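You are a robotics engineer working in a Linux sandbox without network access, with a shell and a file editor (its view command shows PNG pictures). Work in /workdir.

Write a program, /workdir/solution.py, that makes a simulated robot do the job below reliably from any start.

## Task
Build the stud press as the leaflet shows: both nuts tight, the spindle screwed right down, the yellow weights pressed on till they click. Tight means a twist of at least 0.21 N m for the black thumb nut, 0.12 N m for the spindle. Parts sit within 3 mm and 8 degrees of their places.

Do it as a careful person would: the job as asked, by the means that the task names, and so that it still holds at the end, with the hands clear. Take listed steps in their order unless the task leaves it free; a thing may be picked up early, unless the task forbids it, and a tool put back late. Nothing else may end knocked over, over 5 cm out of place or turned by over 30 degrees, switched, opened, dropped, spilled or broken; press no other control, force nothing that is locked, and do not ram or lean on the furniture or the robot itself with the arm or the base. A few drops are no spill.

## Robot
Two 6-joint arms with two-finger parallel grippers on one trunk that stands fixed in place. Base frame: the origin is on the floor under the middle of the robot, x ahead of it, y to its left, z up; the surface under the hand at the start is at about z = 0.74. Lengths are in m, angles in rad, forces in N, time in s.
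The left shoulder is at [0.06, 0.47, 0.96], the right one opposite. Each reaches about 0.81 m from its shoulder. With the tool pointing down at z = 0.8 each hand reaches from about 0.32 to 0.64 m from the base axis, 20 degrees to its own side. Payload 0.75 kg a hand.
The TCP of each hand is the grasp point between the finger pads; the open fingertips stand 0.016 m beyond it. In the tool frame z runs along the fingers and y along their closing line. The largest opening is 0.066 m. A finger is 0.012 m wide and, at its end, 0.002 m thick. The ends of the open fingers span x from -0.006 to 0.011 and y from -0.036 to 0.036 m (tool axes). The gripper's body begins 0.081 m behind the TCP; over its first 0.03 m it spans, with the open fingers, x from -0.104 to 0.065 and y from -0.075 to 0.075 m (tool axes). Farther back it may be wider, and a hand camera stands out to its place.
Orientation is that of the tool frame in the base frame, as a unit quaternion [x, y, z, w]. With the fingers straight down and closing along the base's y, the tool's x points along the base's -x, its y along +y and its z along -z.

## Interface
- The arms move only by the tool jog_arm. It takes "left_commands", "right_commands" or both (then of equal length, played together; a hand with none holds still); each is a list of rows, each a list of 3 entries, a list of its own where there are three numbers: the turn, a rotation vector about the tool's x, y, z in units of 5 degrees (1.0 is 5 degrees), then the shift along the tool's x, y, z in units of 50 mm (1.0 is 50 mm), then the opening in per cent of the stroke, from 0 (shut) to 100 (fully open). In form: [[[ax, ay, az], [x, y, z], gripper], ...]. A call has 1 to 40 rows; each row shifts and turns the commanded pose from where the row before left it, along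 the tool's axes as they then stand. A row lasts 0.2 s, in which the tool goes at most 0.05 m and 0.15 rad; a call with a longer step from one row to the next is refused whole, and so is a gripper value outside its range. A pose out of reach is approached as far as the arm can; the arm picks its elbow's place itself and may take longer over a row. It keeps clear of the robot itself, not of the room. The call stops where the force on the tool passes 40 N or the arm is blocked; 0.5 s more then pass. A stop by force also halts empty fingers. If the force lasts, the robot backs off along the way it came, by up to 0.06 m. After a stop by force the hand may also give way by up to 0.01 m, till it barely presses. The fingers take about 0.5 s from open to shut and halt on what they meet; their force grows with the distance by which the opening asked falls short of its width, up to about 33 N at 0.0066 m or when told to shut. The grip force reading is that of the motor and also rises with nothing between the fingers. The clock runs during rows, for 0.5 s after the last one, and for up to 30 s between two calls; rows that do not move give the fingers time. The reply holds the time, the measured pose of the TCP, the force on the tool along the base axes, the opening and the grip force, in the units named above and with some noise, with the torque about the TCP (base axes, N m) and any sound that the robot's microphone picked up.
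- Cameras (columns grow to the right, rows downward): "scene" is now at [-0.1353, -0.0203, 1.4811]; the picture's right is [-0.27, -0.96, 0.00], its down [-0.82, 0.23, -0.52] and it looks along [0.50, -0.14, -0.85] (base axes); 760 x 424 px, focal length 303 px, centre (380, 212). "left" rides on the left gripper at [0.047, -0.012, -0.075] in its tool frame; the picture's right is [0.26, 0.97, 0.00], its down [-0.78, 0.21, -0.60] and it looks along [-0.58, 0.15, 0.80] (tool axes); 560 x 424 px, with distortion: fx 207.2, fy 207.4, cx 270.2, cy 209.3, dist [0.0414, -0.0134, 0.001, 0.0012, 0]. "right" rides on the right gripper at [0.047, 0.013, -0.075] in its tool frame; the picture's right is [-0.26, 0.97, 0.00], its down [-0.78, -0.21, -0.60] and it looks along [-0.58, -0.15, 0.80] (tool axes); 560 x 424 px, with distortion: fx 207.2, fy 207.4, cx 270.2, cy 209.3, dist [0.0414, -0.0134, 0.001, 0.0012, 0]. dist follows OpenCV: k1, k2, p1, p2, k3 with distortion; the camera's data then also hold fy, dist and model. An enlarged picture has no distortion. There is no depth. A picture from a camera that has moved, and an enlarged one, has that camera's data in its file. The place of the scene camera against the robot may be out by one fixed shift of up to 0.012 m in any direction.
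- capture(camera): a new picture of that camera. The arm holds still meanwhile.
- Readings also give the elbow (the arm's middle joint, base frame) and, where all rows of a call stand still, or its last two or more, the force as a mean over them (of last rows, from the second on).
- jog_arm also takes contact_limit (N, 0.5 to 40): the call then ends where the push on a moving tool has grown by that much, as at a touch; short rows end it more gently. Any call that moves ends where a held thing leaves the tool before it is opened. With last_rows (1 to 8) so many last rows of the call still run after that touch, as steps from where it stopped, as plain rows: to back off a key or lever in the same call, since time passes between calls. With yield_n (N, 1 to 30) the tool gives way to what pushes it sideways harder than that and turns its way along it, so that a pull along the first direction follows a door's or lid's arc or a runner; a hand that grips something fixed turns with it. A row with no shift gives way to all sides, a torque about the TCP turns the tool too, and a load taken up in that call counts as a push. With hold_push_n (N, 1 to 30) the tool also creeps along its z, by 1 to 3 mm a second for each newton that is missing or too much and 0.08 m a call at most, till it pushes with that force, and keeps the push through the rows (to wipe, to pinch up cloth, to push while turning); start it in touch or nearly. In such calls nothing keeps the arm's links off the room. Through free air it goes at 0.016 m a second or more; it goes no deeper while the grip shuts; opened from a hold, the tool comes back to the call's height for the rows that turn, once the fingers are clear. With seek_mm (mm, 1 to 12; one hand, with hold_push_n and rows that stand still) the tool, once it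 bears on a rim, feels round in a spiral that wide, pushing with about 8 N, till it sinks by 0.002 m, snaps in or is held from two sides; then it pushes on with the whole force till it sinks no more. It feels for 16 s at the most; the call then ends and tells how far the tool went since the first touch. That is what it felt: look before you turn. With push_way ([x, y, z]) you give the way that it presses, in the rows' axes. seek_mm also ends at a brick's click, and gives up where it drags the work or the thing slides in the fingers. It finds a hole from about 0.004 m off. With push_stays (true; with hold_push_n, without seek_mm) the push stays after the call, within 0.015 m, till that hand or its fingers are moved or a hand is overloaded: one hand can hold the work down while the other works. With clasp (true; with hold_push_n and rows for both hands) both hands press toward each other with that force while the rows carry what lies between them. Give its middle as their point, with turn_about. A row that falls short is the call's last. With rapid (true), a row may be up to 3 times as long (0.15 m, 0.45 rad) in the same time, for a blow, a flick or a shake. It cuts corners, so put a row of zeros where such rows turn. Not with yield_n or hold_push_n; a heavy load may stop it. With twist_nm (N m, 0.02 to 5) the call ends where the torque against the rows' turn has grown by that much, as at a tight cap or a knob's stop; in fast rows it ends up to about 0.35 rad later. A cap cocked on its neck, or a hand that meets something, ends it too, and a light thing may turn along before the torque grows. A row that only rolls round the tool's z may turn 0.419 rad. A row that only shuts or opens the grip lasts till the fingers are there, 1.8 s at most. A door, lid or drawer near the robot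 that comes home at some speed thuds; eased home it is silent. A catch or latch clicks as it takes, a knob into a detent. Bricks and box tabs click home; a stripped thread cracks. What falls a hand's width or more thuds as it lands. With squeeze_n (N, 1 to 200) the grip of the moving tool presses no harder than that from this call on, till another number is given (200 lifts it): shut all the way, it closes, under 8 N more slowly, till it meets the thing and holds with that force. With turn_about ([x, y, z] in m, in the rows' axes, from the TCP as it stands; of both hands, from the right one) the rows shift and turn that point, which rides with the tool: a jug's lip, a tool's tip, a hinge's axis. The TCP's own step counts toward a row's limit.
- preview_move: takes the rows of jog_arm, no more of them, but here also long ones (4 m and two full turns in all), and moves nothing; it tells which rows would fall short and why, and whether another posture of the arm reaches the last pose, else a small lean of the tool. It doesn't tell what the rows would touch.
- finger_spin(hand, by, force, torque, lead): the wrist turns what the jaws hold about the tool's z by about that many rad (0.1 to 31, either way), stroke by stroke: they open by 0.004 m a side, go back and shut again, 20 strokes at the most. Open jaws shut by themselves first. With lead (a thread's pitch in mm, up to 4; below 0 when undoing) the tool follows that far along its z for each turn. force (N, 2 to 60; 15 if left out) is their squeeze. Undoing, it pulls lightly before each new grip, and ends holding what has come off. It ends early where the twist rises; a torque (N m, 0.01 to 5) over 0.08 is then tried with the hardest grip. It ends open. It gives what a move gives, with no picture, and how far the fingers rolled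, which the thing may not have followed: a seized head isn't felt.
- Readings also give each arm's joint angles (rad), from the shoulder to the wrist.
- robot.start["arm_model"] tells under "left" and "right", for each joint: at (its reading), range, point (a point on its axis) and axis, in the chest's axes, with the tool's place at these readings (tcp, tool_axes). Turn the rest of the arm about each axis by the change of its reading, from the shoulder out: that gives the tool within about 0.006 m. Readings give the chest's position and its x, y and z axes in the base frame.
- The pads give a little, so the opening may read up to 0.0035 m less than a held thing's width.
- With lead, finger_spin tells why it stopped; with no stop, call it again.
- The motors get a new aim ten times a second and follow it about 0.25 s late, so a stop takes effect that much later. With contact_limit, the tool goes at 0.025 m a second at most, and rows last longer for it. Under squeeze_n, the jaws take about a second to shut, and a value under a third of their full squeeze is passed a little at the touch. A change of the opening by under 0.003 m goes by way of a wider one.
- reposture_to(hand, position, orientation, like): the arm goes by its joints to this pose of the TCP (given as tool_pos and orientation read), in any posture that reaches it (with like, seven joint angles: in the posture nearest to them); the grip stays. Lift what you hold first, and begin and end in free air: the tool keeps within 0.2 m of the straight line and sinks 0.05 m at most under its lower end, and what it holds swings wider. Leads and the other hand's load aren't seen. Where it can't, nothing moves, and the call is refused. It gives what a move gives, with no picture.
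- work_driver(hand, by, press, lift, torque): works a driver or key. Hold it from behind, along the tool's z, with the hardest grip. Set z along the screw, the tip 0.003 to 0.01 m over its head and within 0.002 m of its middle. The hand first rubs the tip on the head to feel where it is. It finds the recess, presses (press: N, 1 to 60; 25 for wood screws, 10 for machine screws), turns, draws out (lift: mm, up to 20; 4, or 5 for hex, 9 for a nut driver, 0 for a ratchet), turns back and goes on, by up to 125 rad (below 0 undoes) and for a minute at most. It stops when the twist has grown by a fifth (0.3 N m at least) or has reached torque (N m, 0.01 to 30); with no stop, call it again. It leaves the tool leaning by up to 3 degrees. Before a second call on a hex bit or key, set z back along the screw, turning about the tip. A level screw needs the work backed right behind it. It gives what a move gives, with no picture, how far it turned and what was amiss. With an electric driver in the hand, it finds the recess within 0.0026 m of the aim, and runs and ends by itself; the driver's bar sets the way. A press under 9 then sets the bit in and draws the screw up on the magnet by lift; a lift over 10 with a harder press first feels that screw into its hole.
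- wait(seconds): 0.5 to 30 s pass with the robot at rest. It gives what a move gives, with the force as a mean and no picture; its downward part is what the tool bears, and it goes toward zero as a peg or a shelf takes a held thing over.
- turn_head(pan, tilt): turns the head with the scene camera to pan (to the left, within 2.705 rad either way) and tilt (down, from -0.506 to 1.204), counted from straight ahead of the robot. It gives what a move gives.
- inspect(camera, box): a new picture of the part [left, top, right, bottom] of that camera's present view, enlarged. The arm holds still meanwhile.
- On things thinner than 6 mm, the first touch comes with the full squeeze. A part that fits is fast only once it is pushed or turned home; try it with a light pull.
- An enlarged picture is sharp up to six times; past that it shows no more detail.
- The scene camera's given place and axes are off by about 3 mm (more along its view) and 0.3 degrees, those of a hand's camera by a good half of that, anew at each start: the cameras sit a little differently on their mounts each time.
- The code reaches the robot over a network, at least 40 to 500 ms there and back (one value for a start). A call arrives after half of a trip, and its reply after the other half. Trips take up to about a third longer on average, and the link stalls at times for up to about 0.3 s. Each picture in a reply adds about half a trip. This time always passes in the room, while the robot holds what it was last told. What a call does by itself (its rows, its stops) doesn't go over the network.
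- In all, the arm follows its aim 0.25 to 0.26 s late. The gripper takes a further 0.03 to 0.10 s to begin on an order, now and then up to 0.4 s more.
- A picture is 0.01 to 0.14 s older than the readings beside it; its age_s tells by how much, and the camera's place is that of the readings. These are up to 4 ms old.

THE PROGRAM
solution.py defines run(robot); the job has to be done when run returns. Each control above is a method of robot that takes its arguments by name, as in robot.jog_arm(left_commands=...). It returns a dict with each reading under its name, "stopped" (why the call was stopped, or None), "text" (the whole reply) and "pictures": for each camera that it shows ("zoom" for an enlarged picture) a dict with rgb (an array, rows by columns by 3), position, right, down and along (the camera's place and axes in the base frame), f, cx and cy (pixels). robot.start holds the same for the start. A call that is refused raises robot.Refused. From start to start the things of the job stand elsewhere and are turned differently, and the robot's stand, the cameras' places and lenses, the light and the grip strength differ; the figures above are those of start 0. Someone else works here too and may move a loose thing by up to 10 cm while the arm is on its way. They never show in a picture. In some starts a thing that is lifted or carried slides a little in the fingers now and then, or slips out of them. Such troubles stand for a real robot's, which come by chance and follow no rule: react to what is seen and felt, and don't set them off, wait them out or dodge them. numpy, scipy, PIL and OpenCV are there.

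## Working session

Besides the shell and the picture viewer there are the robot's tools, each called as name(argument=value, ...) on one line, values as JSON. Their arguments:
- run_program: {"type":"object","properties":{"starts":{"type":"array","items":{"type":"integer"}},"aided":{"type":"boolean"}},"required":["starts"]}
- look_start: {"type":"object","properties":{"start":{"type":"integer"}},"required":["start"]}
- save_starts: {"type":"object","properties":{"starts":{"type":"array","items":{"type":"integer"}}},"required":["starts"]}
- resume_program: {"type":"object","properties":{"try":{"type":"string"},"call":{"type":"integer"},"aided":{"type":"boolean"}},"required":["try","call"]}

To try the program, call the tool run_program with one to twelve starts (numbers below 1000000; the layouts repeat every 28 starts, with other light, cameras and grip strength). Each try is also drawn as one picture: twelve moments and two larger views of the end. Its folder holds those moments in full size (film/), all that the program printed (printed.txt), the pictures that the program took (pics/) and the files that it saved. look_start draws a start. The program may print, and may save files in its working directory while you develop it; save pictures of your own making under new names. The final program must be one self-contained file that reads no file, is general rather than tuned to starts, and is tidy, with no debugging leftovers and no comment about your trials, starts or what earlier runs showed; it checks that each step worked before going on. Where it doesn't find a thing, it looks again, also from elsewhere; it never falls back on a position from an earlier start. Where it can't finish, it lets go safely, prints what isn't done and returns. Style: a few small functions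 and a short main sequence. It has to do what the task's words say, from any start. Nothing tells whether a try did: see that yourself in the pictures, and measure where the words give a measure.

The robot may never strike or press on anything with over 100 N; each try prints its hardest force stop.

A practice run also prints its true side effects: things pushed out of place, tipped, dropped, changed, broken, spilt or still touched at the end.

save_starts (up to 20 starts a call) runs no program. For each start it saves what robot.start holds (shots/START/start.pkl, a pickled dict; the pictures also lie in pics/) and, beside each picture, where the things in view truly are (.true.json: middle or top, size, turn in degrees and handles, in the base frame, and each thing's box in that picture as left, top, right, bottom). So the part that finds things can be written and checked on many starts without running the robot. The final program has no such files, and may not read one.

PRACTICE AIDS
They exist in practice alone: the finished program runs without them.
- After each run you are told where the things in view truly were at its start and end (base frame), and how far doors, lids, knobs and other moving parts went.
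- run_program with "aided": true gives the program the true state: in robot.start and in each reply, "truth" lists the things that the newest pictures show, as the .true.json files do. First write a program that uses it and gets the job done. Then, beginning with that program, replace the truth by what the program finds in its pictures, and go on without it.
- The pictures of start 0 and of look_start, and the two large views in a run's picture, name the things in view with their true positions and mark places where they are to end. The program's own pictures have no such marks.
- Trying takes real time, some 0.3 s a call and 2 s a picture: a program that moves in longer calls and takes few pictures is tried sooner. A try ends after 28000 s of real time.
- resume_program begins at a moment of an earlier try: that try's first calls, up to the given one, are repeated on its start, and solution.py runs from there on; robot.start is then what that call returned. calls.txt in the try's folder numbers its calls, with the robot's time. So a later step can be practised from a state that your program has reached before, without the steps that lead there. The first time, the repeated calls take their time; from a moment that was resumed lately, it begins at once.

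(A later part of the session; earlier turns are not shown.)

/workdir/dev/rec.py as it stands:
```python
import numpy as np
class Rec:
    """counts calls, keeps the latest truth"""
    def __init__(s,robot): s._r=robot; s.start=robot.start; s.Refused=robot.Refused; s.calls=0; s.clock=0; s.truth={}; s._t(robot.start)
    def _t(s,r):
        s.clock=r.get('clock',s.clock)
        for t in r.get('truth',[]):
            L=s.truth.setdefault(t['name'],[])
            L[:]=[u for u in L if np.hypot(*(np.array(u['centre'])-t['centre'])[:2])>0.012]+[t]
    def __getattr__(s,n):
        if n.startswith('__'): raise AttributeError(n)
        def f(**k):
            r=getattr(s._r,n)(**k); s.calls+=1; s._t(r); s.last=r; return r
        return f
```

```bash
cd /workdir && cat src/k_fit.py src/l_screw.py src/m_main.py
```

```text
# ---------------------------------------------------------------- fitting the parts

class Step:
    """A part's seat on its base and, over that seat (mm), the rims to pass, its thread's start and its free drop."""

    def __init__(self, kind, base, seat, gates, thread=0, drop=0):
        self.kind, self.base, self.seat = kind, base, pose(np.array(seat) * MM)
        self.gates, self.thread, self.drop = np.array(gates) * MM, thread * MM, drop * MM

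    def place(self, cell):
        return cell.the(self.base).T @ self.seat

    def part(self, cell):
        return next((thing for thing in cell.built if thing.fitted is self), None)


def on_posts(kind, height, gates, **more):
    return [Step(kind, "bed", (side * POST, 0, height), gates, **more) for side in SIDES]


STEPS = [Step("anvil", "bed", (0, 0, 10.5), [11]),
         Step("fence", "bed", (0, PIN_ROW, DECK), [12], drop=3),
         *on_posts("spring", DECK, [132.5, 99.5], drop=28),
         *on_posts("bush", 66.5, [87.5, 54.5], drop=3),
         Step("ram plate", "bed", (0, 0, 71), [83, 50, 12.5], drop=5),
         Step("punch", "ram plate", (0, 0, -18), [30], drop=12),
         Step("cross bar", "bed", (0, 0, SHOULDER), [33]),
         *on_posts("washer", 135, [19], drop=8),
         *on_posts("nut", 139.5, [14.5], thread=7.7),
         Step("spindle", "cross bar", (0, 0, -16), [32], thread=28),
         *[Step("weight", "spindle", (side * ARM_PIN, 0, 71), [11.5]) for side in SIDES]]
ABOVE = 0.012
WIDE = {"ram plate", "cross bar"}


def leaving(cell, arm, thing, grip, width, step, limit=np.inf):
    """The cost of fitting a part that is held so, and how it is then turned and how far it drops."""
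    place = step.place(cell)

    def cost_of(option, limit):
        turn, drop = option
        penalty = drop / 0.012 + 6 * (step.kind == "spindle" and abs(turn[1, 0]) > 0.1)
        height = step.thread + drop
        return penalty + leave(cell, arm, grip, width, raised(place @ turn, height), step.gates[0] + ABOVE - height, [thing], limit - penalty)

    drops = np.linspace(0, step.drop, 1 + min(4, int(step.drop / (2 * MM))))
    ways = sorted(turns(step.kind, np.eye(4), step.kind == "spindle"), key=lambda turn: abs(turn[1, 0]) > 0.1)
    return easiest([(turn, drop) for drop in drops for turn in ways], cost_of, limit)


def takers(cell, step, thing):
    """The arms and holds that can fit the step's part, with the cost of that, the easiest first."""
    found = [(arm, hold, leaving(cell, arm, thing, hold.grip, hold.width, step)[0])
             for hold in holds(step.kind) if abs(hold.angle) < 55 * DEG and hold.awkward < 2 for arm in cell.arms]
    return sorted([taker for taker in found if taker[2] < np.inf], key=lambda taker: taker[2])


def fetch(cell, step):
    """Gets the step's part into a hand that can fit it, by way of other spots on the bench if need be."""
    for _ in range(6):
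        loose = [thing for thing in cell.all(step.kind) if not thing.fitted]
        loose = [thing for thing in loose if on_press(cell, thing)] or loose
        if not loose:
            raise Trouble(f"no {step.kind} is to be seen")
        able = takers(cell, step, loose[0])
        if not able:
            raise Trouble(f"neither hand can bring the {step.kind} to its place")
        found = easiest([(arm, thing, hold, cost) for arm, hold, cost in able for thing in loose],
                        lambda option, limit: option[3] + approach(cell, *option[:3], limit - option[3])[0], able[0][2] + 12)[1]
        if found and not lying_on(cell, [found[1]]):
            pick(cell, *found[:3])
            return found[0]
        shift(cell, loose, able)
    raise Trouble(f"the {step.kind} can't be brought into a good grip")


def sight(cell, arm, step):
    """Looks at the load and at what it goes onto, and corrects the poses of both."""
    view = check_load(cell, arm)
    wide = step.kind in WIDE
    close = arm.zoom(view, carry(step.place(cell), EZ * step.gates[0] + EX * POST * MM * wide * np.sign(step.place(cell)[:3, 0] @ -arm.tool[:3, 0])), 0.02)
    if not align(cell, arm, [view, close]):
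        cell.bed.doubted = True
        raise Trouble("the bed isn't where it was")
    if step.base != "bed":
        base = cell.the(step.base)
        T, quality = refit(base.shape, base.T, [view, close], spreads(0.8, 0.5, 0, 1), hiding(cell, arm, base))
        base.T = T if quality > 0.25 else base.T


def height_over(arm, place):
    return carried(arm)[2, 3] - place[2, 3]


def peck(arm, place, gate):
    """Lines the load up just over a rim and lowers it lightly; says whether it went past."""
    if abs(height_over(arm, place) - gate) > 8 * MM:
        arm.move(tool_for(arm, raised(place, gate + 4 * MM)), stride=0.008, still=1)
    arm.settle(tool_for(arm, raised(place, gate + 2 * MM)), 0.5, 1.2, 1)
    for depth in (1.5, 4, 6.5):
        arm.nudge(tool_for(arm, raised(place, gate - depth * MM)), spreads(0.8, 1, 2, 2).diagonal(), free=False)
        if height_over(arm, place) < gate - 2.8 * MM:
            return True
    return False


def pass_gate(cell, arm, step, turn, gate, spiral):
    """Tries a few times to get the load past a rim, feeling round by spiral after the first."""
    for attempt in range(4):
        place = step.place(cell) @ turn
        if height_over(arm, place) < gate - 2.8 * MM or peck(arm, pose(ring(spiral, 3)[attempt - 1] * (attempt > 0)) @ place, gate):
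            return True
        arm.move(tool_for(arm, raised(place, gate + 5 * MM)), free=False)
        check_load(cell, arm) if step.kind in WIDE else sight(cell, arm, step)
    return False


def come_over(cell, arm, step):
    """Brings the load over its place; gives its turn there and the height at which it is to be let go.

    A wide load hides the posts, and is first held to one side of them.
    """
    for _ in range(3):
        held = arm.load_pose
        found = leaving(cell, arm, arm.load, inverse(held), arm.hold.width, step)[1]
        if not found:
            raise Trouble(f"the {step.kind} sits badly in the fingers")
        over = tool_for(arm, raised(step.place(cell) @ found[0], step.gates[0] + ABOVE))
        asides = [arm.drawn_in(raised(over @ pose(EY * side * 0.035), 0.01)) for side in (arm.side, -arm.side)]
        travel(cell, arm, max(asides, key=lambda T: abs(difference(T, over)[:3] @ over[:3, 1]).round(2)) if step.kind in WIDE else over)
        sight(cell, arm, step)
        if (abs(difference(arm.load_pose, held)) < spreads(5, 5, 5, 5).diagonal()).all():
            break
    if step.kind in WIDE:
        arm.move(tool_for(arm, raised(step.place(cell) @ found[0], step.gates[0] + ABOVE)), stride=0.015, still=1)
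    return found[0], step.thread + found[1]


def push_home(arm, step, place, height):
    """Lowers the load to a height over its place, pushing as need be; a weight must be heard to snap on."""
    arm.move(tool_for(arm, raised(place, height - 3 * MM * (height <= step.thread))), stride=0.008, still=2, free=False)
    for force, margin in ((3, 2.2), (6, 3), (10, 4), (None, 5)):
        if arm.snapped if step.kind == "weight" else height_over(arm, place) < height + margin * MM:
            return
        if not force:
            raise Trouble(f"the {step.kind} doesn't go home")
        arm.push(force)


def install(cell, step):
    """Fetches the step's part, lowers it onto its seat or thread, lets go and measures where it is."""
    arm = fetch(cell, step)
    arm.snapped = False
    for spiral in np.array([0, 0.8, -1.2]) * MM:
        turn, height = come_over(cell, arm, step)
        if all(pass_gate(cell, arm, step, turn, gate, spiral) for gate in step.gates):
            break
    else:
        raise Trouble(f"the {step.kind} doesn't go on")
    push_home(arm, step, step.place(cell) @ turn, height)
    thing = release(cell, arm)
    thing.T = raised(step.place(cell) @ turn, step.thread)
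    if not measure(cell, arm, thing, spreads(0.8, 3, 1.5, 2 * (thing.kind not in ROUND))) and step.kind != "weight":
        thing.doubted = True
        raise Trouble(f"the {step.kind} isn't to be seen in its place")
    return thing


def seated(cell, step, thing):
    x, y, z = difference(thing.T, step.place(cell))[:3]
    return np.hypot(x, y) < 3 * MM and -7 * MM < z < step.thread + 5.5 * MM and lean(thing.T) < 6 * DEG


def put_on(cell, step):
    """Gets the step's part onto its seat or thread, unless it sits there already."""
    there = [thing for thing in cell.loose if thing.kind == step.kind != "weight" and seated(cell, step, thing)]
    thing = there[0] if there else install(cell, step)
    if not seated(cell, step, thing):
        thing.doubted = True
        raise Trouble(f"the {step.kind} doesn't sit right")
    place = step.place(cell)
    thing.T, thing.fitted = upright(*thing.T[:2, 3], np.clip(thing.T[2, 3], place[2, 3], place[2, 3] + step.thread), heading(thing.T)), step


# ---------------------------------------------------------------- screwing down

ROLL, LIFT = 2.9, 0.02
TWISTS = {"nut": (0.3, 0.3, 0.3, 0.27, 0.27, 0.27, 0.25, 0.25), "spindle": (0.17,) * 5}


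def stroke_start(arm, thing):
    """The readings at which the hand grips a threaded part from above with the most roll ahead of it."""
    postures = [arm.posture(T @ holds(thing.kind)[0].grip) for T in turns(thing.kind, thing.T)]
    found = min((q for q in postures if q is not None and arm.wound(q) > -ROLL), key=arm.wound, default=None)
    if found is None:
        raise Trouble(f"the {arm.name} hand can't turn the {thing.kind}")
    return found


def height_of(cell, arm, thing):
    """Measures a threaded part; gives its height over its seat."""
    if not measure(cell, arm, thing, spreads(1, 3, 0, 8 * (thing.kind not in ROUND))):
        if thing.T[2, 3] > thing.fitted.place(cell)[2, 3] + thing.fitted.thread - 2 * MM:
            thing.fitted, thing.doubted = None, True
        raise Trouble(f"the {thing.kind} isn't where it was")
    return thing.T[2, 3] - thing.fitted.place(cell)[2, 3]


def stroke(arm, thing, most, rate, twist, **options):
    """From just above, grips a threaded part, turns it on and lets go; says whether that twist was reached.

    With hold_push_n the part is first pressed onto its thread.
    """
    hold, start = holds(thing.kind)[0], stroke_start(arm, thing)
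    T = arm.tool_at(start)
    arm.settle(arm.drawn_in(pose(T[:3, 3] + EZ * (LIFT + 2 * MM), arm.tool[:3, :3])), 6, 3.5, 5, 3)
    arm.roll(arm.wound(start) - arm.wound())
    arm.settle(raised(T, LIFT - 2 * MM), 2.5, 5, 3, 2)
    arm.move(T, stride=0.008)
    arm.settle(T, 1, 1.8, 1.5, 4)
    if arm.tool[2, 3] > T[2, 3] + 5 * MM:
        raise Trouble(f"the fingers don't get down round the {thing.kind}")
    arm.grip(0)
    arm.stand(1)
    if abs(arm.gap - hold.width) > 4 * MM:
        raise Trouble(f"the fingers missed the {thing.kind}")
    if options:
        arm.stand(8, **options)
    before = arm.tool
    arm.roll(min(most, ROLL - arm.wound()), rate, twist_nm=twist, **options)
    reached = "torque" in (arm.reply["stopped"] or "")
    thing.T = raised(thing.T, arm.tool[2, 3] - before[2, 3]) @ turned(EZ, heading(arm.tool) - heading(before))
    arm.grip(hold.opening)
    arm.move(arm.drawn_in(raised(arm.tool, LIFT + 2 * MM + (thing.T @ hold.grip)[2, 3] - arm.tool[2, 3])), stride=0.01)
    return reached


def run_down(cell, arm, thing):
    """Turns a threaded part in long strokes until it meets its seat."""
    height = height_of(cell, arm, thing)
    for _ in range(16):
        push = {"hold_push_n": 3} if height > thing.fitted.thread - 1.5 * MM else {}
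        met = stroke(arm, thing, 2 * ROLL if thing.kind in ROUND else np.pi, 0.3, 0.1, **push)
        height = height_of(cell, arm, thing)
        if met and height < 3 * MM:
            return
    raise Trouble(f"the {thing.kind} doesn't screw down")


def tighten(cell, arm, thing):
    """Short, slow strokes until the twist has been felt twice."""
    felt = 0
    for twist in TWISTS[thing.kind]:
        felt += stroke(arm, thing, 0.45, 0.05, twist)
        height_of(cell, arm, thing)
        if felt == 2:
            return
    raise Trouble(f"the {thing.kind} doesn't get tight")


def line_up(cell, arm, spindle):
    """Tightens the spindle a little more if that brings its handle into line with the cross bar."""
    for _ in range(2):
        short = wrapped(heading(spindle.T) - heading(cell.bed.T), np.pi)
        if 3 * DEG < short < 25 * DEG:
            stroke(arm, spindle, short + 0.08, 0.05, 0.33)
            height_of(cell, arm, spindle)


def screw_down(cell, thing):
    hold = holds(thing.kind)[0]
    arm = min(cell.arms, key=lambda arm: arm.stretch(raised(thing.T @ hold.grip, LIFT)))
    arm.opening = hold.opening
    travel(cell, arm, raised(arm.tool_at(stroke_start(arm, thing)), LIFT))
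    run_down(cell, arm, thing)
    tighten(cell, arm, thing)
    if thing.kind == "spindle":
        line_up(cell, arm, thing)
    thing.T = upright(*thing.fitted.place(cell)[:3, 3], heading(thing.T))


# ---------------------------------------------------------------- the job

def free_hand(cell, arm):
    """Sets down what the hand holds, or else opens it and draws it back."""
    arm.stand()
    if arm.load:
        set_down(cell, arm)
    elif not parked(arm):
        draw_back(arm, min(max(arm.opening, arm.gap + 12 * MM, 0.03), STROKE))


def let_go(cell, arm):
    """Lowers a load for which no spot was found until it touches something, and lets it go."""
    if arm.load:
        bottom = carry(carried(arm), arm.load.shape.corners)[:, 2].min()
        arm.move(raised(arm.tool, BENCH - bottom), free=False, contact_limit=8)
        release(cell, arm)


def clear_hands(cell):
    """Leaves both hands empty and clear of the work."""
    for action, arm in itertools.product((free_hand, let_go, park), cell.arms):
        try:
            action(cell, arm)
        except Exception as trouble:
            print(f"The {arm.name} hand is in trouble: {trouble}")


def persist(cell, action, *arguments):
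    """Does an action; where it goes wrong, clears the hands, looks at the bench anew and tries again."""
    for attempt in range(7):
        try:
            if attempt:
                clear_hands(cell)
            if attempt and cell.table:
                survey(cell)
            action(cell, *arguments)
            return True
        except Exception as trouble:
            print(f"That didn't work: {trouble}")
    return False


def do_step(cell, step):
    if not cell.built:
        draw_bed_near(cell)
    for stray in [thing for thing in cell.loose if on_press(cell, thing) and thing.kind != step.kind]:
        shift(cell, [stray])
    if not step.part(cell):
        put_on(cell, step)
    if step.kind in THREADED:
        screw_down(cell, step.part(cell))


def run(robot):
    cell, steps = Cell(robot), list(STEPS)
    if persist(cell, learn_bench) and persist(cell, survey):
        while steps and persist(cell, do_step, steps[0]):
            steps.pop(0)
    clear_hands(cell)
    print("Not done: " + ", ".join(step.kind for step in steps) if steps else "The press is built.")
```

```bash
cd /workdir && cat src/c_shape.py src/d_parts.py
```

```text
# ---------------------------------------------------------------- shapes, and fitting them to pictures

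FAR = 25 * MM


def ring(radius, count):
    angles = np.arange(count) * 2 * np.pi / count
    return radius * np.column_stack([np.cos(angles), np.sin(angles), np.zeros(count)])


def spaced(a, b, step):
    count = int(norm(b - a) / step) + 1
    return a + (b - a) * (np.arange(count)[:, None] + 0.5) / count


class Solid:
    """A convex body, given by its corners (in mm)."""

    def __init__(self, corners):
        self.corners = np.asarray(corners, float) * MM
        hull = ConvexHull(self.corners)
        self.planes = np.unique(hull.equations.round(7), axis=0)
        self.ridges = [self.corners[np.delete(hull.simplices[k], j)] for k, j in np.argwhere(hull.neighbors >= 0)
                       if hull.neighbors[k, j] > k
                       and hull.equations[k, :3] @ hull.equations[hull.neighbors[k, j], :3] < 0.99]
        self.edge_points = [spaced(a, b, 2 * MM) for a, b in self.ridges]

    def outline(self, eye):
        return [(points, np.tile(unit(b - a), (len(points), 1)))
                for points, (a, b) in zip(self.edge_points, self.ridges)]

    def filling(self):
        """Points spread through the body, a little inside it."""
        low, high = self.corners.min(0), self.corners.max(0)
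        points = low + (high - low) * qmc.Halton(3, scramble=False).random(int(np.sort(high - low)[1:].prod() / 12e-6) + 9)
        return points[(points @ self.planes[:, :3].T + self.planes[:, 3]).max(-1) < -0.8 * MM]

    def hides(self, points, eye):
        at_points = points @ self.planes[:, :3].T + self.planes[:, 3] + 0.15 * MM
        at_eye = self.planes[:, :3] @ eye + self.planes[:, 3] + 0.15 * MM
        crossing = at_points / (at_points - at_eye + 1e-12)
        enter = np.where(at_points > at_eye, crossing, 0).max(-1).clip(0)
        leave = np.where(at_points < at_eye, crossing, 1).min(-1).clip(None, 1)
        return enter < leave


def brick(length, width, low, high, x=0, y=0):
    return Solid([(x + a * length / 2, y + b * width / 2, z) for a in (-1, 1) for b in (-1, 1) for z in (low, high)])


def circle(centre, radius):
    points = ring(radius, max(16, int(2 * np.pi * radius / (1.5 * MM))))
    return centre + points, unit(np.cross(EZ, points))


class Round(Solid):
    """An upright cylinder whose top edge may be bevelled."""

    def __init__(self, diameter, low, high, x=0, y=0, bevel=0.0, sunk=False):
        super().__init__(np.vstack([ring(diameter / 2, 12) + (x, y, z) for z in (low, high - bevel)]
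                                   + [ring(diameter / 2 - bevel, 12) + (x, y, high)]))
        self.radius, self.ends = diameter / 2 * MM, np.array([(x, y, low), (x, y, high - bevel)]) * MM
        self.circles = [circle(self.ends[1] + EZ * bevel * MM, self.radius - bevel * MM)]
        self.circles += [] if sunk else [circle(self.ends[0], self.radius)]

    def outline(self, eye):
        toward = (eye - self.ends[0]) * (1, 1, 0)
        if norm(toward) < 1.5 * self.radius:
            return self.circles
        angle, line = np.arccos(self.radius / norm(toward)), spaced(*self.ends, 1.5 * MM)
        return self.circles + [(line + rot(EZ * a) @ unit(toward) * self.radius, np.tile(EZ, (len(line), 1)))
                               for a in (angle, -angle)]


class Ball(Solid):
    def __init__(self, diameter, height):
        self.radius, self.centre = diameter / 2 * MM, EZ * height * MM
        levels = np.linspace(-height, diameter / 2 - 0.5, 6)
        super().__init__(np.vstack([ring(np.sqrt(diameter ** 2 / 4 - z * z), 10) + EZ * (height + z) for z in levels]))

    def outline(self, eye):
        toward, sine = unit(eye - self.centre), self.radius / norm(eye - self.centre)
        across = unit(np.cross(toward, (0.6, 0.8, 0.001)))
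        axes = np.array([across, np.cross(toward, across), toward])
        points, tangents = circle(EZ * self.radius * sine, self.radius * np.sqrt(1 - sine * sine))
        points = self.centre + points @ axes
        return [(points[points[:, 2] > 0], (tangents @ axes)[points[:, 2] > 0])]


class Shape:
    """A rigid thing: convex solids, and rims (diameter, height, x, y in mm) of holes in their top faces."""

    def __init__(self, *solids, rims=()):
        self.solids = solids
        self.rims = [circle(np.array([x, y, z]) * MM, d / 2 * MM) for d, z, x, y in rims]
        self.corners = np.vstack([solid.corners for solid in solids])
        self.low, self.high = self.corners.min(0), self.corners.max(0)
        self.middle = (self.low + self.high) / 2
        self.radius = np.linalg.norm(self.corners - self.middle, axis=1).max()
        self.skin = np.vstack([self.corners] + [points[::2] for solid in solids for points in solid.edge_points])
        self.planes = np.vstack([solid.planes for solid in solids])
        self.firsts = np.cumsum([0] + [len(solid.planes) for solid in solids[:-1]])

    @cached_property
    def filling(self):
        points = np.vstack([solid.filling() for solid in self.solids])
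        return points[np.linspace(0, len(points) - 1, min(len(points), 110)).astype(int)]

    @cached_property
    def halo(self):
        points = self.low - 9 * MM + (self.high - self.low + 18 * MM) * qmc.Halton(3, scramble=False).random(3000)
        return points[abs(self.distances(points) - 7 * MM) < 2 * MM][:130]

    def around(self, T, eye):
        """Points that the eye sees just outside the outline."""
        points = carry(T, self.halo)
        return points[~self.hides(T, 2 * points - eye, eye)]

    def distances(self, points):
        return np.maximum.reduceat(points @ self.planes[:, :3].T + self.planes[:, 3], self.firsts, 1).min(1)

    def distance(self, points):
        near = ((points > self.low - FAR) & (points < self.high + FAR)).all(1)
        return self.distances(points[near]).min(initial=FAR)

    def hides(self, T, points, eye):
        points, eye = carry(inverse(T), points), carry(inverse(T), eye)
        hidden = np.zeros(len(points), bool)
        near = np.linalg.norm(np.cross(unit(points - eye), self.middle - eye), axis=1) < self.radius
        if near.any():
            hidden[near] = np.any([solid.hides(points[near], eye) for solid in self.solids], 0)
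        return hidden

    def outline(self, T, view, others=()):
        """The points of the edges that the view shows, and their directions, in base axes."""
        eye = carry(inverse(T), view.eye)
        edges = self.rims + [edge for solid in self.solids for edge in solid.outline(eye)]
        points, tangents = carry(T, np.vstack([e[0] for e in edges])), np.vstack([e[1] for e in edges]) @ T[:3, :3].T
        keep = view.shows(view.project(points), 3) & (np.linalg.norm(np.cross(tangents, unit(points - view.eye)), axis=1) > 0.2)
        for shape, place in [(self, T), *others]:
            keep[keep] = ~shape.hides(place, points[keep], view.eye)
        return points[keep], tangents[keep]


class Group:
    """Things whose edges are fitted as one, at the pose of the first."""

    def __init__(self, things):
        self.members = [(thing.shape, inverse(things[0].T) @ thing.T) for thing in things]
        self.radius = things[0].shape.radius

    def outline(self, T, view, others=()):
        placed = [(shape, T @ U) for shape, U in self.members]
        return np.hstack([shape.outline(U, view, [*others, *placed[:k], *placed[k + 1:]]) for k, (shape, U) in enumerate(placed)])


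def clearance(shape, T, other, U):
    """The gap between two shapes, FAR at the most and below 0 where they overlap."""
    between = inverse(T) @ U
    middle = carry(between, other.middle)
    if norm(middle - middle.clip(shape.low, shape.high)) > other.radius + FAR:
        return FAR
    return min(shape.distance(carry(between, other.skin)), other.distance(carry(inverse(between), shape.skin)))


class Edges:
    """How sharply a view changes across the outline of a shape, at steps along each normal."""
    STEP = 0.5

    def __init__(self, shape, T, view, others, reach):
        points, tangents = shape.outline(T, view, others)
        points, tangents = points[::len(points) // 250 + 1], tangents[::len(points) // 250 + 1]
        pixels = view.project(points)
        along = unit(view.project(points + tangents * 1e-4) - pixels)
        normals = along[:, ::-1] * (1, -1)
        slopes = np.column_stack([((view.project(points + axis * 1e-4) - pixels) * normals).sum(1) / 1e-4
                                  for axis in np.eye(3)])
        self.slopes = np.hstack([slopes, np.cross(points - T[:3, 3], slopes)])
        self.scale = np.linalg.norm(slopes, axis=1)
        half = int((reach * np.median(self.scale) if len(points) else 0) / self.STEP) + 8
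        self.offsets = np.arange(-half, half + 1) * self.STEP
        spots = pixels[:, None] + normals[:, None] * self.offsets[:, None]
        change = sum(sample(view.tone, spots + (along * side + normals * 0.7)[:, None])
                     - sample(view.tone, spots + (along * side - normals * 0.7)[:, None]) for side in (-1, 0, 1))
        self.change = np.linalg.norm(change, axis=-1) / 3 * view.shows(spots)
        self.strength = self.change / (self.change + 0.15)
        self.glaring = (sample(view.rgb, spots[:, half - 3:half + 4]) > 240).all((1, 2))

    def scores(self, steps, tolerance):
        index = np.rint((steps @ self.slopes.T - self.offsets[0]) / self.STEP).astype(int)
        width = int(tolerance * np.median(self.scale) / self.STEP) * 2 + 3
        wide = cv2.blur(cv2.dilate(self.strength, np.ones((1, width), np.uint8)), (width - 2, 1))
        return wide[np.arange(len(wide)), index.clip(0, len(self.offsets) - 1)].sum(1)

    def nearest(self, step, spread):
        """For each point the offset of the best edge near where step puts it, and that edge's strength."""
        a, b, c = self.change[:, :-2], self.change[:, 1:-1], self.change[:, 2:]
        peaks = self.offsets[1:-1] + peak_offset(a, b, c).clip(-0.5, 0.5) * self.STEP
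        width = np.hypot(spread * self.scale, 0.5)[:, None]
        merit = (self.strength[:, 1:-1] * ((b >= a) & (b > c))
                 * np.exp(-0.5 * ((peaks - (self.slopes @ step)[:, None]) / width) ** 2))
        best = np.arange(len(merit)), merit.argmax(1)
        return peaks[best], merit[best]


def spreads(xy, z=0.0, tilt=0.0, yaw=0.0):
    """How far a pose may be off, in mm and degrees."""
    return np.diag([xy * MM, xy * MM, z * MM, tilt * DEG, tilt * DEG, yaw * DEG])


@lru_cache(maxsize=None)
def scatter(dimensions):
    return 2 * qmc.Halton(dimensions, scramble=False).random(100 * dimensions) - 1


def fit(shape, T, views, spread, others=(), rounds=3):
    """The pose near T (within the columns of spread) whose edges the views show best, and how well (0 to 1)."""
    spread = spread[:, abs(spread).sum(0) > 0]
    amounts, start, quality = np.zeros(spread.shape[1]), T, 0.0
    for turn in range(rounds):
        size = 0.3 ** turn
        reach = size * (abs(spread[:3]).max() + abs(spread[3:]).max() * shape.radius) * 1.5
        edges = [e for e in (Edges(shape, T, view, others, reach) for view in views) if len(e.slopes) > 3]
        if not edges:
            return T, 0.0
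        slopes, step = np.vstack([e.slopes for e in edges]) @ spread, np.zeros(len(amounts))
        for part in (1, 0.5, 0.25) if turn < 2 else ():
            trials = np.vstack([step, step + size * part * scatter(len(step))])
            step = trials[sum(e.scores(trials @ spread.T, reach * part / 16) for e in edges).argmax()]
        for width in np.array([1, 0.6, 0.35, 0.25]) * max(reach / 12, 0.7 * MM):
            offsets, weights = np.hstack([e.nearest(spread @ step, width) for e in edges])
            pull = slopes.T * weights ** 2 / 4
            step = np.linalg.solve(pull @ slopes + np.eye(len(step)), pull @ offsets - amounts)
        glaring = np.hstack([e.glaring for e in edges])
        amounts, quality = amounts + step, float(np.where(glaring, np.maximum(weights, 0.35), weights).mean())
        T = nudged(start, spread @ amounts)
    return T, quality


def refit(shape, T, views, spread, others=()):
    """Like fit, but seeks farther round where the edges match only fairly."""
    near = fit(shape, T, views, spread, others)
    far = fit(shape, T, views, 3.5 * spread, others) if near[1] < 0.5 else near
    return fit(shape, far[0], views, spread, others) if far[1] > near[1] + 0.04 else near


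# ---------------------------------------------------------------- the parts (mm, z up from each part's foot)

POST, PIN, PIN_ROW, ARM_PIN = 58, 26, 44, 48
DECK, SHOULDER, POST_TOP = 21.5, 121, 154
SIDES = (-1, 1)
SHAPES = {
    "bed": Shape(brick(169.5, 107.5, 0, DECK, 0, 6),
                 *[solid for s in SIDES for solid in (Round(13.7, DECK, SHOULDER, s * POST, bevel=1),
                                                      Round(7.8, SHOULDER, POST_TOP, s * POST, bevel=1, sunk=True),
                                                      Round(5.8, DECK, 33.5, s * PIN, PIN_ROW, bevel=1.5))],
                 rims=[(13.1, DECK, 0, 0)]),
    "anvil": Shape(Round(24, 10.5, 23.5), Round(12, 0, 11, sunk=True), rims=[(22.1, 24.3, 0, 0)]),
    "fence": Shape(brick(84, 18, 0, 15.7), rims=[(7.5, 15.7, s * PIN, 0) for s in SIDES]),
    "spring": Shape(Round(26, 0, 45, bevel=1), rims=[(15.2, 45, 0, 0)]),
    "bush": Shape(Round(26.7, 0, 4.5, bevel=0.5), Round(20, 4.5, 16.7, bevel=1.5), rims=[(14.7, 16.7, 0, 0)]),
    "ram plate": Shape(brick(151.5, 37.7, 0, 12), rims=[(13.1, 12, 0, 0)] + [(21.4, 12, s * POST, 0) for s in SIDES]),
    "punch": Shape(Round(22, 30, 50, bevel=2), Round(12, 0, 30, sunk=True), rims=[(22, 48, 0, 0)]),
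    "cross bar": Shape(brick(151.6, 31.7, 0, 13.6), Round(21.5, 12, 15.6, sunk=True),
                       rims=[(12.7, 15.6, 0, 0)] + [(9.2, 13.6, s * POST, 0) for s in SIDES]),
    "washer": Shape(Round(22, 0, 4, bevel=0.6), rims=[(9, 4, 0, 0)]),
    "nut": Shape(Round(27.6, 0, 14.3, bevel=0.7, sunk=True), rims=[(8.6, 14.3, 0, 0)]),
    "spindle": Shape(brick(115, 12, 63.5, 71), Round(21.5, 56.5, 74.5, bevel=1), Round(12, 0, 56.5, sunk=True),
                     *[Round(5.8, 71, 82.5, s * ARM_PIN, bevel=1.5) for s in SIDES]),
    "weight": Shape(Ball(29.8, 11.5)),
    "block": Shape(brick(210, 56, 0, 42), rims=[(13, 42, x, 0) for x in (-60, 25, 80)]),
    "rest": Shape(brick(100, 40, 0, 4.5)),
}
PAINT = {"bed": ["blue"], "anvil": ["black"], "fence": ["white", "steel"], "spring": ["red"], "bush": ["brass", "yellow"],
         "ram plate": ["white", "steel"], "punch": ["steel", "black", "white", "shade"], "cross bar": ["blue"], "washer": ["steel", "white"],
         "nut": ["black"], "spindle": ["black", "steel"], "weight": ["yellow"], "block": ["wood"], "rest": ["wood", "brass"]}
TWICE = {"spring", "bush", "washer", "nut", "weight"}
FLAT = {"fence", "ram plate", "cross bar", "bed", "block", "rest"}
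THREADED = {"nut", "spindle"}
ROUND = TWICE | {"anvil", "punch"}
FALLEN = {"anvil": [90, 180], "fence": [90], "spring": [90], "bush": [107, 180], "punch": [180], "cross bar": [180], "nut": [90]}

TIP = 16.5
HAND_BODY = [brick(43, 153, -99, -70), brick(24, 48, -89, -66, 52), brick(72, 46, -139, -91, -75),
             brick(20, 30, -113, -82, -30), brick(80, 60, -240, -99)]
FOREARM = Shape(Round(76, -35, 260))
PLINTH = Shape(brick(400, 1300, 500, 835, -15))


@lru_cache(maxsize=None)
def hand_shape(gap, short=0):
    """The gripper in tool axes, with its fingers gap mm apart and short mm taken off their tips."""
    sections = [(TIP - short, -2.5, 9.5, 0, 2), (-36, -20, 20, 4, 22), (-49, -25, 28, 5, 26), (-58, -28, 30, 6, 27),
                (-70, -21, 21, 7, 27)]
    fingers = [Solid([(x, side * (gap / 2 + y), z) for z, x0, x1, y0, y1 in part for x in (x0, x1) for y in (y0, y1)])
               for side in SIDES for part in (sections[:2], sections[1:])]
    return Shape(*fingers, *HAND_BODY)
```

```bash
cd /workdir && cat src/e_arm.py
```

```text
# ---------------------------------------------------------------- the arms

JOINTS = [0, 1, 3, 4, 5, 6]
DEAD_BAND = np.array([5.6, 15.3, 11, 3.4, 4.2, 6.2]) * 1e-3
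SAG = np.array([0, -17, -12, 0, 1.5, 0]) * 1e-3
SAG_RANGE = np.array([3, 10, 9, 5, 5, 4]) * 1e-3
STROKE = 0.066
PLACE_FIRST = np.diag([1, 1, 1, 0.03, 0.03, 0.03])


class Arm:
    """One arm: its kinematics, their calibration, and moves that allow for the joints' friction."""

    def __init__(self, robot, name):
        self.robot, self.name, self.side = robot, name, 1 if name == "left" else -1
        model, chest = robot.start["arm_model"][name], np.array(robot.start["chest position"])
        self.rest, limits = (np.array(model[k])[JOINTS] for k in ("at", "range"))
        self.low, self.high = limits[:, 0] + 0.05, limits[:, 1] - 0.05
        self.low[4] = 0.15
        self.axes = unit(np.array(model["axis"])[JOINTS])
        self.points = np.array(model["point"])[JOINTS] + chest
        self.rest_tool = pose(model["tcp"] + chest, square_axes(model["tool_axes"]))
        self.read_mount = inverse(self.rest_tool) @ View(robot.start["pictures"][name]).T
        self.mount, self.offsets, self.fix = self.read_mount, np.zeros(6), np.eye(4)
        self.sag, self.opening, self.bench_tone = SAG, STROKE, None
        self.load, self.load_pose, self.hold, self.snapped = None, None, None, False
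        self.note(robot.start)
        self.command, self.lost = self.q + SAG, np.ones(6, bool)

    def chain(self, q):
        """The tool pose at the joint angles q, with each joint's axis and a point on it."""
        R, t, axes, points = np.eye(3), np.zeros(3), np.empty((6, 3)), np.empty((6, 3))
        for k in range(6):
            axes[k], points[k] = R @ self.axes[k], R @ self.points[k] + t
            R = R @ rot(self.axes[k] * (q[k] - self.rest[k]))
            t = points[k] - R @ self.points[k]
        return pose(t, R) @ self.rest_tool, axes, points

    def jacobian(self, q):
        T, axes, points = self.chain(q)
        return T, np.vstack([np.cross(axes, T[:3, 3] - points).T, axes.T])

    def tool_at(self, q):
        return self.fix @ self.chain(q + self.offsets)[0]

    @property
    def tool(self):
        return self.tool_at(self.q)

    def joints_for(self, T, q):
        """The readings near q that put the tool at T, or None if it is out of reach."""
        if self.stretch(T) > 0.993:
            return None
        for _ in range(25):
            now, J = self.jacobian(q + self.offsets)
            step = np.linalg.solve(J.T @ J + 1e-6 * np.eye(6), J.T @ difference(inverse(self.fix) @ T, now))
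            q = q + step / max(1, abs(step).max() / 0.5)
            if abs(step).max() < 2e-4:
                q[5] = wrapped(q[5])
                return q if self.spare(q).min() > 0 else None
        return None

    def joints_passing(self, T, q):
        """Readings near q that put the tool at T's place, turned as nearly like T as the joints allow."""
        for _ in range(12):
            now, J = self.jacobian(q + self.offsets)
            J, error, step, free = PLACE_FIRST @ J, PLACE_FIRST @ difference(inverse(self.fix) @ T, now), np.zeros(6), np.ones(6, bool)
            for _ in range(2):
                K = J * free
                step += np.linalg.solve(K.T @ K + 1e-6 * np.eye(6), K.T @ (error - J @ step))
                step /= max(1, abs(step).max() / 0.4)
                free[:5] &= self.spare(q + step)[:5] >= 0
                step[:5] = ((q + step).clip(self.low, self.high) - q)[:5]
            q = q + step
            if abs(step).max() < 1e-3:
                break
        return q.clip(self.low, self.high)

    def spare(self, q):
        """How far each joint is from the end of its range."""
        return np.minimum(q - self.low, self.high - q)

    def posture(self, T):
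        """The readings that put the tool at T in the arm's usual posture, or None."""
        q, out = np.array([0, 0.5, 1.1, 0, 1.4, 0]), self.outreach(T)
        if self.stretch(T) > 0.993 or norm(out[:2]) < 0.17:
            return None
        for k, now in ((0, lambda U: self.outreach(U)), (5, lambda U: U[:3, 0])):
            U, axes, _ = self.chain(q)
            q[k] = np.arctan2(np.cross(now(U), now(T)) @ axes[k], np.cross(now(U), axes[k]) @ np.cross(now(T), axes[k]))
        return self.joints_for(T, q)

    def outreach(self, T):
        """From the shoulder to the wrist, with the tool at T."""
        return carry(inverse(self.fix) @ T @ inverse(self.rest_tool), self.points[4]) - self.points[1]

    def stretch(self, T):
        return norm(self.outreach(T)) / self.span

    def drawn_in(self, T):
        """T, moved toward the shoulder as far as it takes to reach it."""
        out = self.outreach(T)
        excess = norm(out[:2]) - np.sqrt((0.975 * self.span) ** 2 - out[2] ** 2)
        return pose(T[:3, 3] - unit(out * (1, 1, 0)) * max(excess, 0), T[:3, :3])

    def bodies(self, q, gap):
        """The shapes of hand, forearm and load, with their poses."""
        T, (_, _, points) = self.tool_at(q), self.chain(q + self.offsets)
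        along = unit(points[3] - points[4])
        across = unit(np.cross(EZ, along))
        found = [(hand_shape(round(gap / MM), 3), T), (FOREARM, pose(points[4], np.column_stack([across, np.cross(along, across), along])))]
        return found + ([(self.load.shape, T @ self.load_pose)] if self.load else [])

    @property
    def span(self):
        return norm(self.points[2] - self.points[1]) + norm(self.points[4] - self.points[2])

    def wound(self, q=None):
        """How far the wrist is rolled in the direction that screws things down."""
        return -self.side * (self.q if q is None else q)[5]

    def joints_behind(self, T, q, turn_noise):
        """Joint readings q, sharpened by the tool pose T that was read with them."""
        now, J = self.jacobian(q)
        weights = np.r_[[1 / 6e-5] * 3, [1 / turn_noise] * 3][:, None] ** 2
        return q + np.linalg.solve(J.T @ (weights * J) + np.eye(6) / 6e-4 ** 2,
                                   (weights * J).T @ difference(T, now))

    def note(self, reply):
        self.reply = reply
        read = pose(self.read("tool_pos"), from_quaternion(self.read("orientation")))
        self.q = self.joints_behind(read, self.read("joint angles")[JOINTS], 7e-4)
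        self.gap = float(self.read("finger_gap"))
        return reply

    def read(self, what):
        return np.array(self.reply[f"{self.name}_{what}"])

    def play(self, rows, **options):
        """Runs rows (turn, shift); says whether they ran to their end."""
        percent = float(np.clip(100 * self.opening / STROKE, 0, 100))
        rows = [[list(turn / (5 * DEG)), list(shift / 0.05), percent] for turn, shift in rows]
        stopped = self.note(self.robot.jog_arm(**{self.name + "_commands": rows}, **options))["stopped"]
        self.snapped |= any(sound in self.reply["text"].partition("heard")[2] for sound in ("snap", "click"))
        if stopped or "hold_push_n" in options or "out of reach" in self.reply["text"]:
            self.command, self.lost = self.q + self.sag, np.ones(6, bool)
        if self.load and self.gap < self.hold.width - 6 * MM:
            kind, self.load = self.load.kind, None
            raise Trouble(f"the {kind} slipped out of the fingers")
        return not stopped

    def stand(self, count=1, **options):
        return self.play([(np.zeros(3), np.zeros(3))] * count, **options)

    def push(self, force):
        return self.stand(10, hold_push_n=force, push_way=list(-self.tool[2, :3]))

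    def roll(self, by, rate=0.4, **options):
        count = int(abs(by) / rate) + 1
        self.command = self.command - np.eye(6)[5] * self.side * by
        return self.play([(EZ * by / count, np.zeros(3))] * count, **options)

    def follow(self, path, still=0, free=True, **options):
        """Goes through the joint readings in path, leading each joint by its dead band. Free moves teach the sag."""
        rows, aim, way, mark, turning = [], self.chain(self.command)[0], np.zeros(6), self.q, self.q
        for q in path:
            now = np.where(abs(q - mark) > 6e-4, np.sign(q - mark), way)
            way, mark, turning = now, np.where(abs(q - mark) > 6e-4, q, mark), np.where(now == way, turning, mark)
            self.command = q + self.sag + 0.88 * way * DEAD_BAND
            step = difference(self.chain(self.command)[0], aim)
            count = int(max(norm(step[:3]) / 0.049, norm(step[3:]) / 0.149)) + 1
            for _ in range(count):
                rows.append((aim[:3, :3].T @ step[3:] / count, aim[:3, :3].T @ step[:3] / count))
                aim = nudged(aim, step / count)
        rows += [(np.zeros(3), np.zeros(3))] * still
        if not all(self.play(rows[begin:begin + 40], **options) for begin in range(0, len(rows), 40)):
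            return False
        if free:
            lag, slid = self.command - self.sag - self.q, way * (self.q - turning) > 1.5e-3
            slid |= (way == 0) & (abs(self.q - turning) > 3e-3)
            miss = lag - np.where(slid, np.sign(self.q - turning) * DEAD_BAND, lag.clip(-DEAD_BAND, DEAD_BAND))
            miss *= np.where(self.lost, 1, 0.25 if len(path) < 3 else 0.6)
            sag = np.where(self.lost, self.sag, (self.sag + miss).clip(SAG - SAG_RANGE, SAG + SAG_RANGE))
            self.command, self.sag, self.lost = self.command - miss + sag - self.sag, sag, self.lost & ~slid
        return True

    def line(self, goal, q=None, stride=0.03, end=None):
        """Joint readings for a straight move of the tool from q to goal, or None."""
        q = self.q if q is None else q
        end = self.joints_for(goal, q) if end is None else end
        if end is None:
            return None
        start, first, path = self.tool_at(q)[:3, 3], q, []
        count = int(max(norm(goal[:3, 3] - start) / stride, abs(end - q)[[0, 3, 5]].max() / 0.11,
                        norm(difference(goal, self.tool_at(q))[3:]) / 0.11)) + 1
        for part in np.arange(1, count) / count:
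            between = first + part * (end - first)
            T = pose(start + part * (goal[:3, 3] - start), self.tool_at(between)[:3, :3])
            path.append(self.joints_passing(T, between) if self.stretch(T) < 0.999 else between)
        return path + [end]

    def move(self, goal, stride=0.03, **options):
        path = self.line(goal, stride=stride)
        if path is None:
            raise Trouble(f"the {self.name} hand can't reach there")
        return self.follow(path, **options)

    def nudge(self, goal, scale, **options):
        """A short move to goal, give or take scale, with as few joints as may be: those at rest don't waver."""
        error, J = difference(goal, self.tool) / scale, self.jacobian(self.q)[1] / scale[:, None]
        for joints in ([1], [3, 5], [1, 3, 5], [3, 4, 5], [1, 3, 4, 5], [0, 1, 3, 4, 5]):
            step = np.zeros(6)
            step[joints] = np.linalg.lstsq(J[:, joints], error, rcond=None)[0]
            if norm(error - J @ step) < 0.9:
                return self.follow([self.q + step], **options)
        return self.move(goal, **options)

    def settle(self, goal, across, along, turn, tries=8):
        """Corrects until the tool is at goal, within so many mm across and up, and degrees."""
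        scale = spreads(across, along, turn, turn).diagonal()
        for _ in range(tries):
            error = difference(goal, self.tool) / scale
            if max(norm(error[:2]), abs(error[2]), norm(error[3:])) < 1:
                return True
            self.nudge(goal, scale)
        return False

    def grip(self, opening, **options):
        self.opening = opening
        return self.stand(**options)

    @property
    def shape(self):
        return hand_shape(round(self.gap / MM))

    def mask(self, view):
        for finger in self.shape.solids[:4]:
            pixels = view.project(carry(view.T @ inverse(self.mount), np.vstack(finger.edge_points)))
            cv2.fillConvexPoly(view.blocked, cv2.convexHull(pixels.round().astype(np.int32)), 1)
        view.blocked = cv2.dilate(view.blocked, np.ones((int(view.focal[0] / 80) * 2 + 3,) * 2, np.uint8))
        return view

    def snap(self):
        """A picture of the hand camera, posed by the calibrated arm."""
        view = View(self.robot.capture(camera=self.name)["pictures"][self.name])
        self.q = self.joints_behind(view.T @ inverse(self.read_mount), self.q, 1e-4)
        view.T = self.chain(self.q + self.offsets)[0] @ self.mount
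        if self.bench_tone is not None:
            view.bench_tone = self.bench_tone
        return self.mask(view)

    def look(self, bench):
        """A picture of the hand camera, posed by the bench's grain, which also corrects the tool's pose."""
        view = self.snap()
        expected = view.T
        if not bench.locate(view, [5]):
            view.T = self.fix @ expected
        self.fix = view.T @ inverse(expected)
        return view

    def zoom(self, view, point, radius):
        """An enlarged picture round a point, taken from where view was."""
        half = np.clip(radius * view.focal[0] / norm(point - view.eye) * 1.2, 36, 150) * np.array([4 / 3, 1])
        middle = np.clip(view.project(point), half, view.size - half)
        box = [int(v) for v in np.r_[middle - half, middle + half]]
        close = View(self.robot.inspect(camera=self.name, box=box)["pictures"]["zoom"])
        close.T = view.T
        return self.mask(close)
```

```bash
cd /workdir && cat dev/harness.py dev/off.py dev/show.py dev/lg.sh
```

```text
import sys,os,time,pickle,glob,io,traceback; sys.path.insert(0,'/workdir/dev')
from rec import Rec
np.set_printoptions(precision=1,suppress=True,linewidth=190)
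R=None; CELL=None; T0=time.time()
def note(*a):
    with open('log.txt','a') as f: print(f'[{R.calls:4d} {R.clock:6.0f}]',*a,file=f)
def packed(v): return dict(T=v.T,focal=v.focal,centre=v.centre,dist=v.dist,size=v.size,bench_tone=v.__dict__.get('bench_tone'),rgb=cv2.imencode('.jpg',v.rgb,[1,96])[1],blocked=cv2.imencode('.png',v.blocked)[1])
def unpacked(d):
    v=View.__new__(View); v.__dict__.update(d); v.rgb=cv2.imdecode(d['rgb'],1); v.blocked=cv2.imdecode(d['blocked'],0); return v
def kind_of(shape): return next((k for k,v in SHAPES.items() if v is shape),None)
def flat_things(things): return [(t.kind,t.T,t.shape.corners if t.kind=='obstacle' else None,STEPS.index(t.fitted) if t.fitted else None) for t in things]
def unflat(th):
    out=[Thing(k,T,None if c is None else Shape(Solid(c/MM))) for k,T,c,f in th]
    for t,x in zip(out,th): t.fitted=None if x[3] is None else STEPS[x[3]]
    return out
def logged(path):
    d=pickle.load(open(sorted(glob.glob('/workdir/runs/'+path+'*.pkl'))[0],'rb')); d['views']=[unpacked(v) for v in d['views']]; return d
def said(a): return ' | '.join(l for l in a.reply['text'].split('\n') if not l.startswith(('left_','right_','chest','head','clock')))[:300]
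def brief(x):
    if isinstance(x,Cell): return ''
    if isinstance(x,Arm): return x.name[0].upper()
    if isinstance(x,Thing): return f'{x.kind}@{np.round(x.T[:3,3]/MM).astype(int).tolist()}'+(f'/{lean(x.T)/DEG:.0f}' if lean(x.T)>0.1 else '')
    if isinstance(x,Hold): return f'hold{x.angle/DEG:.0f}~{x.awkward:.0f}w{x.width/MM:.0f}'
    if isinstance(x,Step): return f'step{STEPS.index(x)}:{x.kind}'
    if isinstance(x,np.ndarray) and x.shape==(4,4): return ''
    if isinstance(x,(list,tuple)): return '['+' '.join(filter(None,[brief(y) for y in x[:3]]))+']'
    if isinstance(x,(float,np.floating)): return f'{x:.4g}'
    return str(x)
def traced(name,after=None,enter=True):
    f=globals()[name]
    def g(*a,**k):
        if enter: note('>',name,*filter(None,[brief(x) for x in a]))
        try: r=f(*a,**k)
        except Exception as e:
            if not hasattr(e,'told'):
                e.told=True; note('TROUBLE',name,repr(e))
                if not isinstance(e,Trouble): note(traceback.format_exc()[-900:])
                dump_state('trouble')
            raise
        if after: after(r,*a,**k)
        return r
    globals()[name]=g
def dump_state(tag,views=()):
    c=CELL; pickle.dump(dict(things=flat_things(c.things),table=c.table and c.table.shape.corners,truth=R.truth,views=[packed(v) for v in views],
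        arms=[dict(q=a.q,fix=a.fix,offsets=a.offsets,mount=a.mount,gap=a.gap,load=a.load and a.load.kind,load_pose=a.load_pose) for a in c.arms]),open(f's{R.calls:04d}_{tag}.pkl','wb'))
_refit=refit
def refit(shape,T,views,spread,others=()):
    U,q=_refit(shape,T,views,spread,others); tag=sys._getframe(1).f_code.co_name; kind=kind_of(shape.members[0][0] if isinstance(shape,Group) else shape); d=difference(U,T)
    note('   ',tag,kind,U[:3,3]/MM,'lean %.1f'%(lean(U)/DEG),'d',d[:3]/MM,d[3:]/DEG,'q %.2f'%q)
    pickle.dump(dict(kind=kind,T0=T,T=U,spread=spread,others=[(kind_of(s),V) for s,V in others if kind_of(s)],views=[packed(v) for v in views]),open(f'v{R.calls:04d}_{tag}_{kind.replace(" ","")}.pkl','wb'))
    return U,q
_find=find
def find(kind,views,things,table,fallen=False):
    q,T=_find(kind,views,things,table,fallen); hand=views[0].dist.any()
    if hand or q<0.4: note('    find',kind,'hand' if hand else '','%.2f'%q,None if T is None else (T[:3,3]/MM,round(lean(T)/DEG)))
    if hand and len(views)==1: dump_state('look_'+kind.replace(' ',''),views)
    return q,T
def state(a,place=None):
    s=f"F {a.read('force')} T {np.round(a.read('torque')*1000)} gap {a.gap/MM:.1f} {a.reply['stopped'] or ''}"
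    if place is not None and a.load: d=difference(carried(a),place); s=f'{d[:3]/MM} {d[3:]/DEG} '+s
    return s
_init=Cell.__init__
def _cell(s,robot):
    global CELL; CELL=s; _init(s,robot)
Cell.__init__=_cell
def _surveyed(r,cell):
    note('  bed',brief(cell.bed) if cell.all('bed') else None,'%.0f'%(heading(cell.bed.T)/DEG) if cell.all('bed') else '','lacks',[k for k in SHAPES if cell.lacks(k)],'clutter',len(cell.all('obstacle'))); dump_state('survey',[cell.scene])
traced('learn_bench'); traced('survey',_surveyed); traced('do_step',lambda r,c,s:note('DONE',brief(s),'cpu %.0f real %.0f'%(time.process_time(),time.time()-T0)))
for _n in ('pick','set_down','shift','tow','look_round','clear_hands','screw_down','tighten','line_up'): traced(_n)
traced('free_hand',enter=False); traced('let_go',enter=False); traced('park',enter=False)
traced('peck',lambda r,a,place,gate:note('   peck %.1f'%(gate/MM),bool(r),state(a,place)),False)
traced('push_home',lambda r,a,step,place,h:note('   home %.1f'%(h/MM),state(a,place),a.snapped),False)
traced('stroke',lambda r,a,t,most,rate,tw,**o:note('   stroke',tw,o,r,LAST['twist']),False)
traced('height_of',lambda r,c,a,t:note('   height %.1f'%(r/MM),'yaw %.0f'%(wrapped(heading(t.T)-heading(c.bed.T),np.pi)/DEG)),False)
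_play=Arm.play; PLAYS=[]; LAST={}
def _logged_play(a,rows,**o):
    q0=a.q; c=a.command; ok=_play(a,rows,**o); text=a.reply['text']
    PLAYS.append(dict(call=R.calls,arm=a.name,q0=q0,q=a.q,c=c,sag=a.sag,n=len(rows),o=o,ok=ok,F=a.read('force'),T=a.read('torque'),clock=R.clock,said=said(a),tool=a.tool,gap=a.gap,opening=a.opening,grip=a.read('grasp_force')))
    if 'twist_nm' in o: LAST['twist']=f"rolled {a.wound()-a.wound(q0):.2f} grip {a.read('grasp_force'):.0f} "+state(a)
    elif not ok or 'heard' in text or 'out of reach' in text: note('   !',a.name,said(a),state(a))
    return ok
Arm.play=_logged_play
_run=run
class Enough(BaseException): pass
_clear=clear_hands; FAILS=[]
def clear_hands(cell):
    FAILS.append(R.clock)
    if len(FAILS)>CAP[0] or R.clock>CAP[1]: raise Enough
    _clear(cell)
CAP=(5,2300)
traced('haul',lambda r,a,end:note('   hauled, left',difference(end,a.tool)[:3]/MM,state(a)),False)
def run(robot):
    global R
    R=Rec(robot)
    try: _run(R); dump_state('end'); note('END')
    except Enough: dump_state('end'); note('GAVE UP'); print('dev cap reached')
    finally: pickle.dump(PLAYS,open('plays.pkl','wb'))
"""offline access to logged runs"""
import sys,os; sys.path.insert(0,'/workdir'); sys.path.insert(0,'/workdir/dev')
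from lib import *
_h=open('/workdir/dev/harness.py').read(); exec(_h[_h.index('def packed'):_h.index('def said')],globals())
class Bot:
    Refused=Exception
    def __init__(s,n): s.start=pickle.load(open(f'/workdir/shots/{n}/start.pkl','rb'))
def state(path):
    d=logged(path); c=Cell(Bot(0)); c.things=unflat(d['things']); c.table=Thing('obstacle',np.eye(4),Shape(Solid(d['table']/MM))); c.fixtures.append(c.table); c.views=d['views']; c.truth=d['truth']
    for a,x in zip(c.arms,d['arms']):
        a.__dict__.update(x); a.load=x['load'] and Thing(x['load'],np.eye(4))
    return c
def overlay(v,items,others=(),gamma=0.8):
    im=(255*(v.rgb/255.)**gamma).astype(np.uint8)
    for s,T in items:
        for x,y in v.project(s.outline(T,v,others)[0])[::2]: cv2.circle(im,(int(x*16),int(y*16)),14,(255,0,255),-1,cv2.LINE_AA,4)
    return im
"""show.py cols scale run/prefix ... : logged fits with their outlines -> pics/m.png ; prefix ending in :0 or :1 picks one view"""
from off import *
ims=[]
for p in sys.argv[3:]:
    p,_,k=p.partition(':'); d=logged(p)
    for v in (d['views'][int(k):int(k)+1] if k else d['views']):
        im=overlay(v,[(t.shape,t.T) for t in unflat(d['things'])] if 'things' in d else [(SHAPES[d['kind']],d['T'])],[(SHAPES[a],b) for a,b in d.get('others',[])])
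        im=cv2.resize(im,None,fx=float(sys.argv[2]),fy=float(sys.argv[2]),interpolation=cv2.INTER_AREA); cv2.putText(im,p[3:],(3,12),0,0.45,(255,255,0),1); ims.append(im)
mont(ims,'pics/m.png',int(sys.argv[1]))
#!/bin/bash
# lg.sh run first last : log lines
awk -v a=$2 -v b=$3 '{n=substr($0,2,4)+0} n>=a&&n<=b' /workdir/runs/$1/log.txt | sed 's/\[ */[/g; s/  */ /g' | cut -c1-${W:-150}
```

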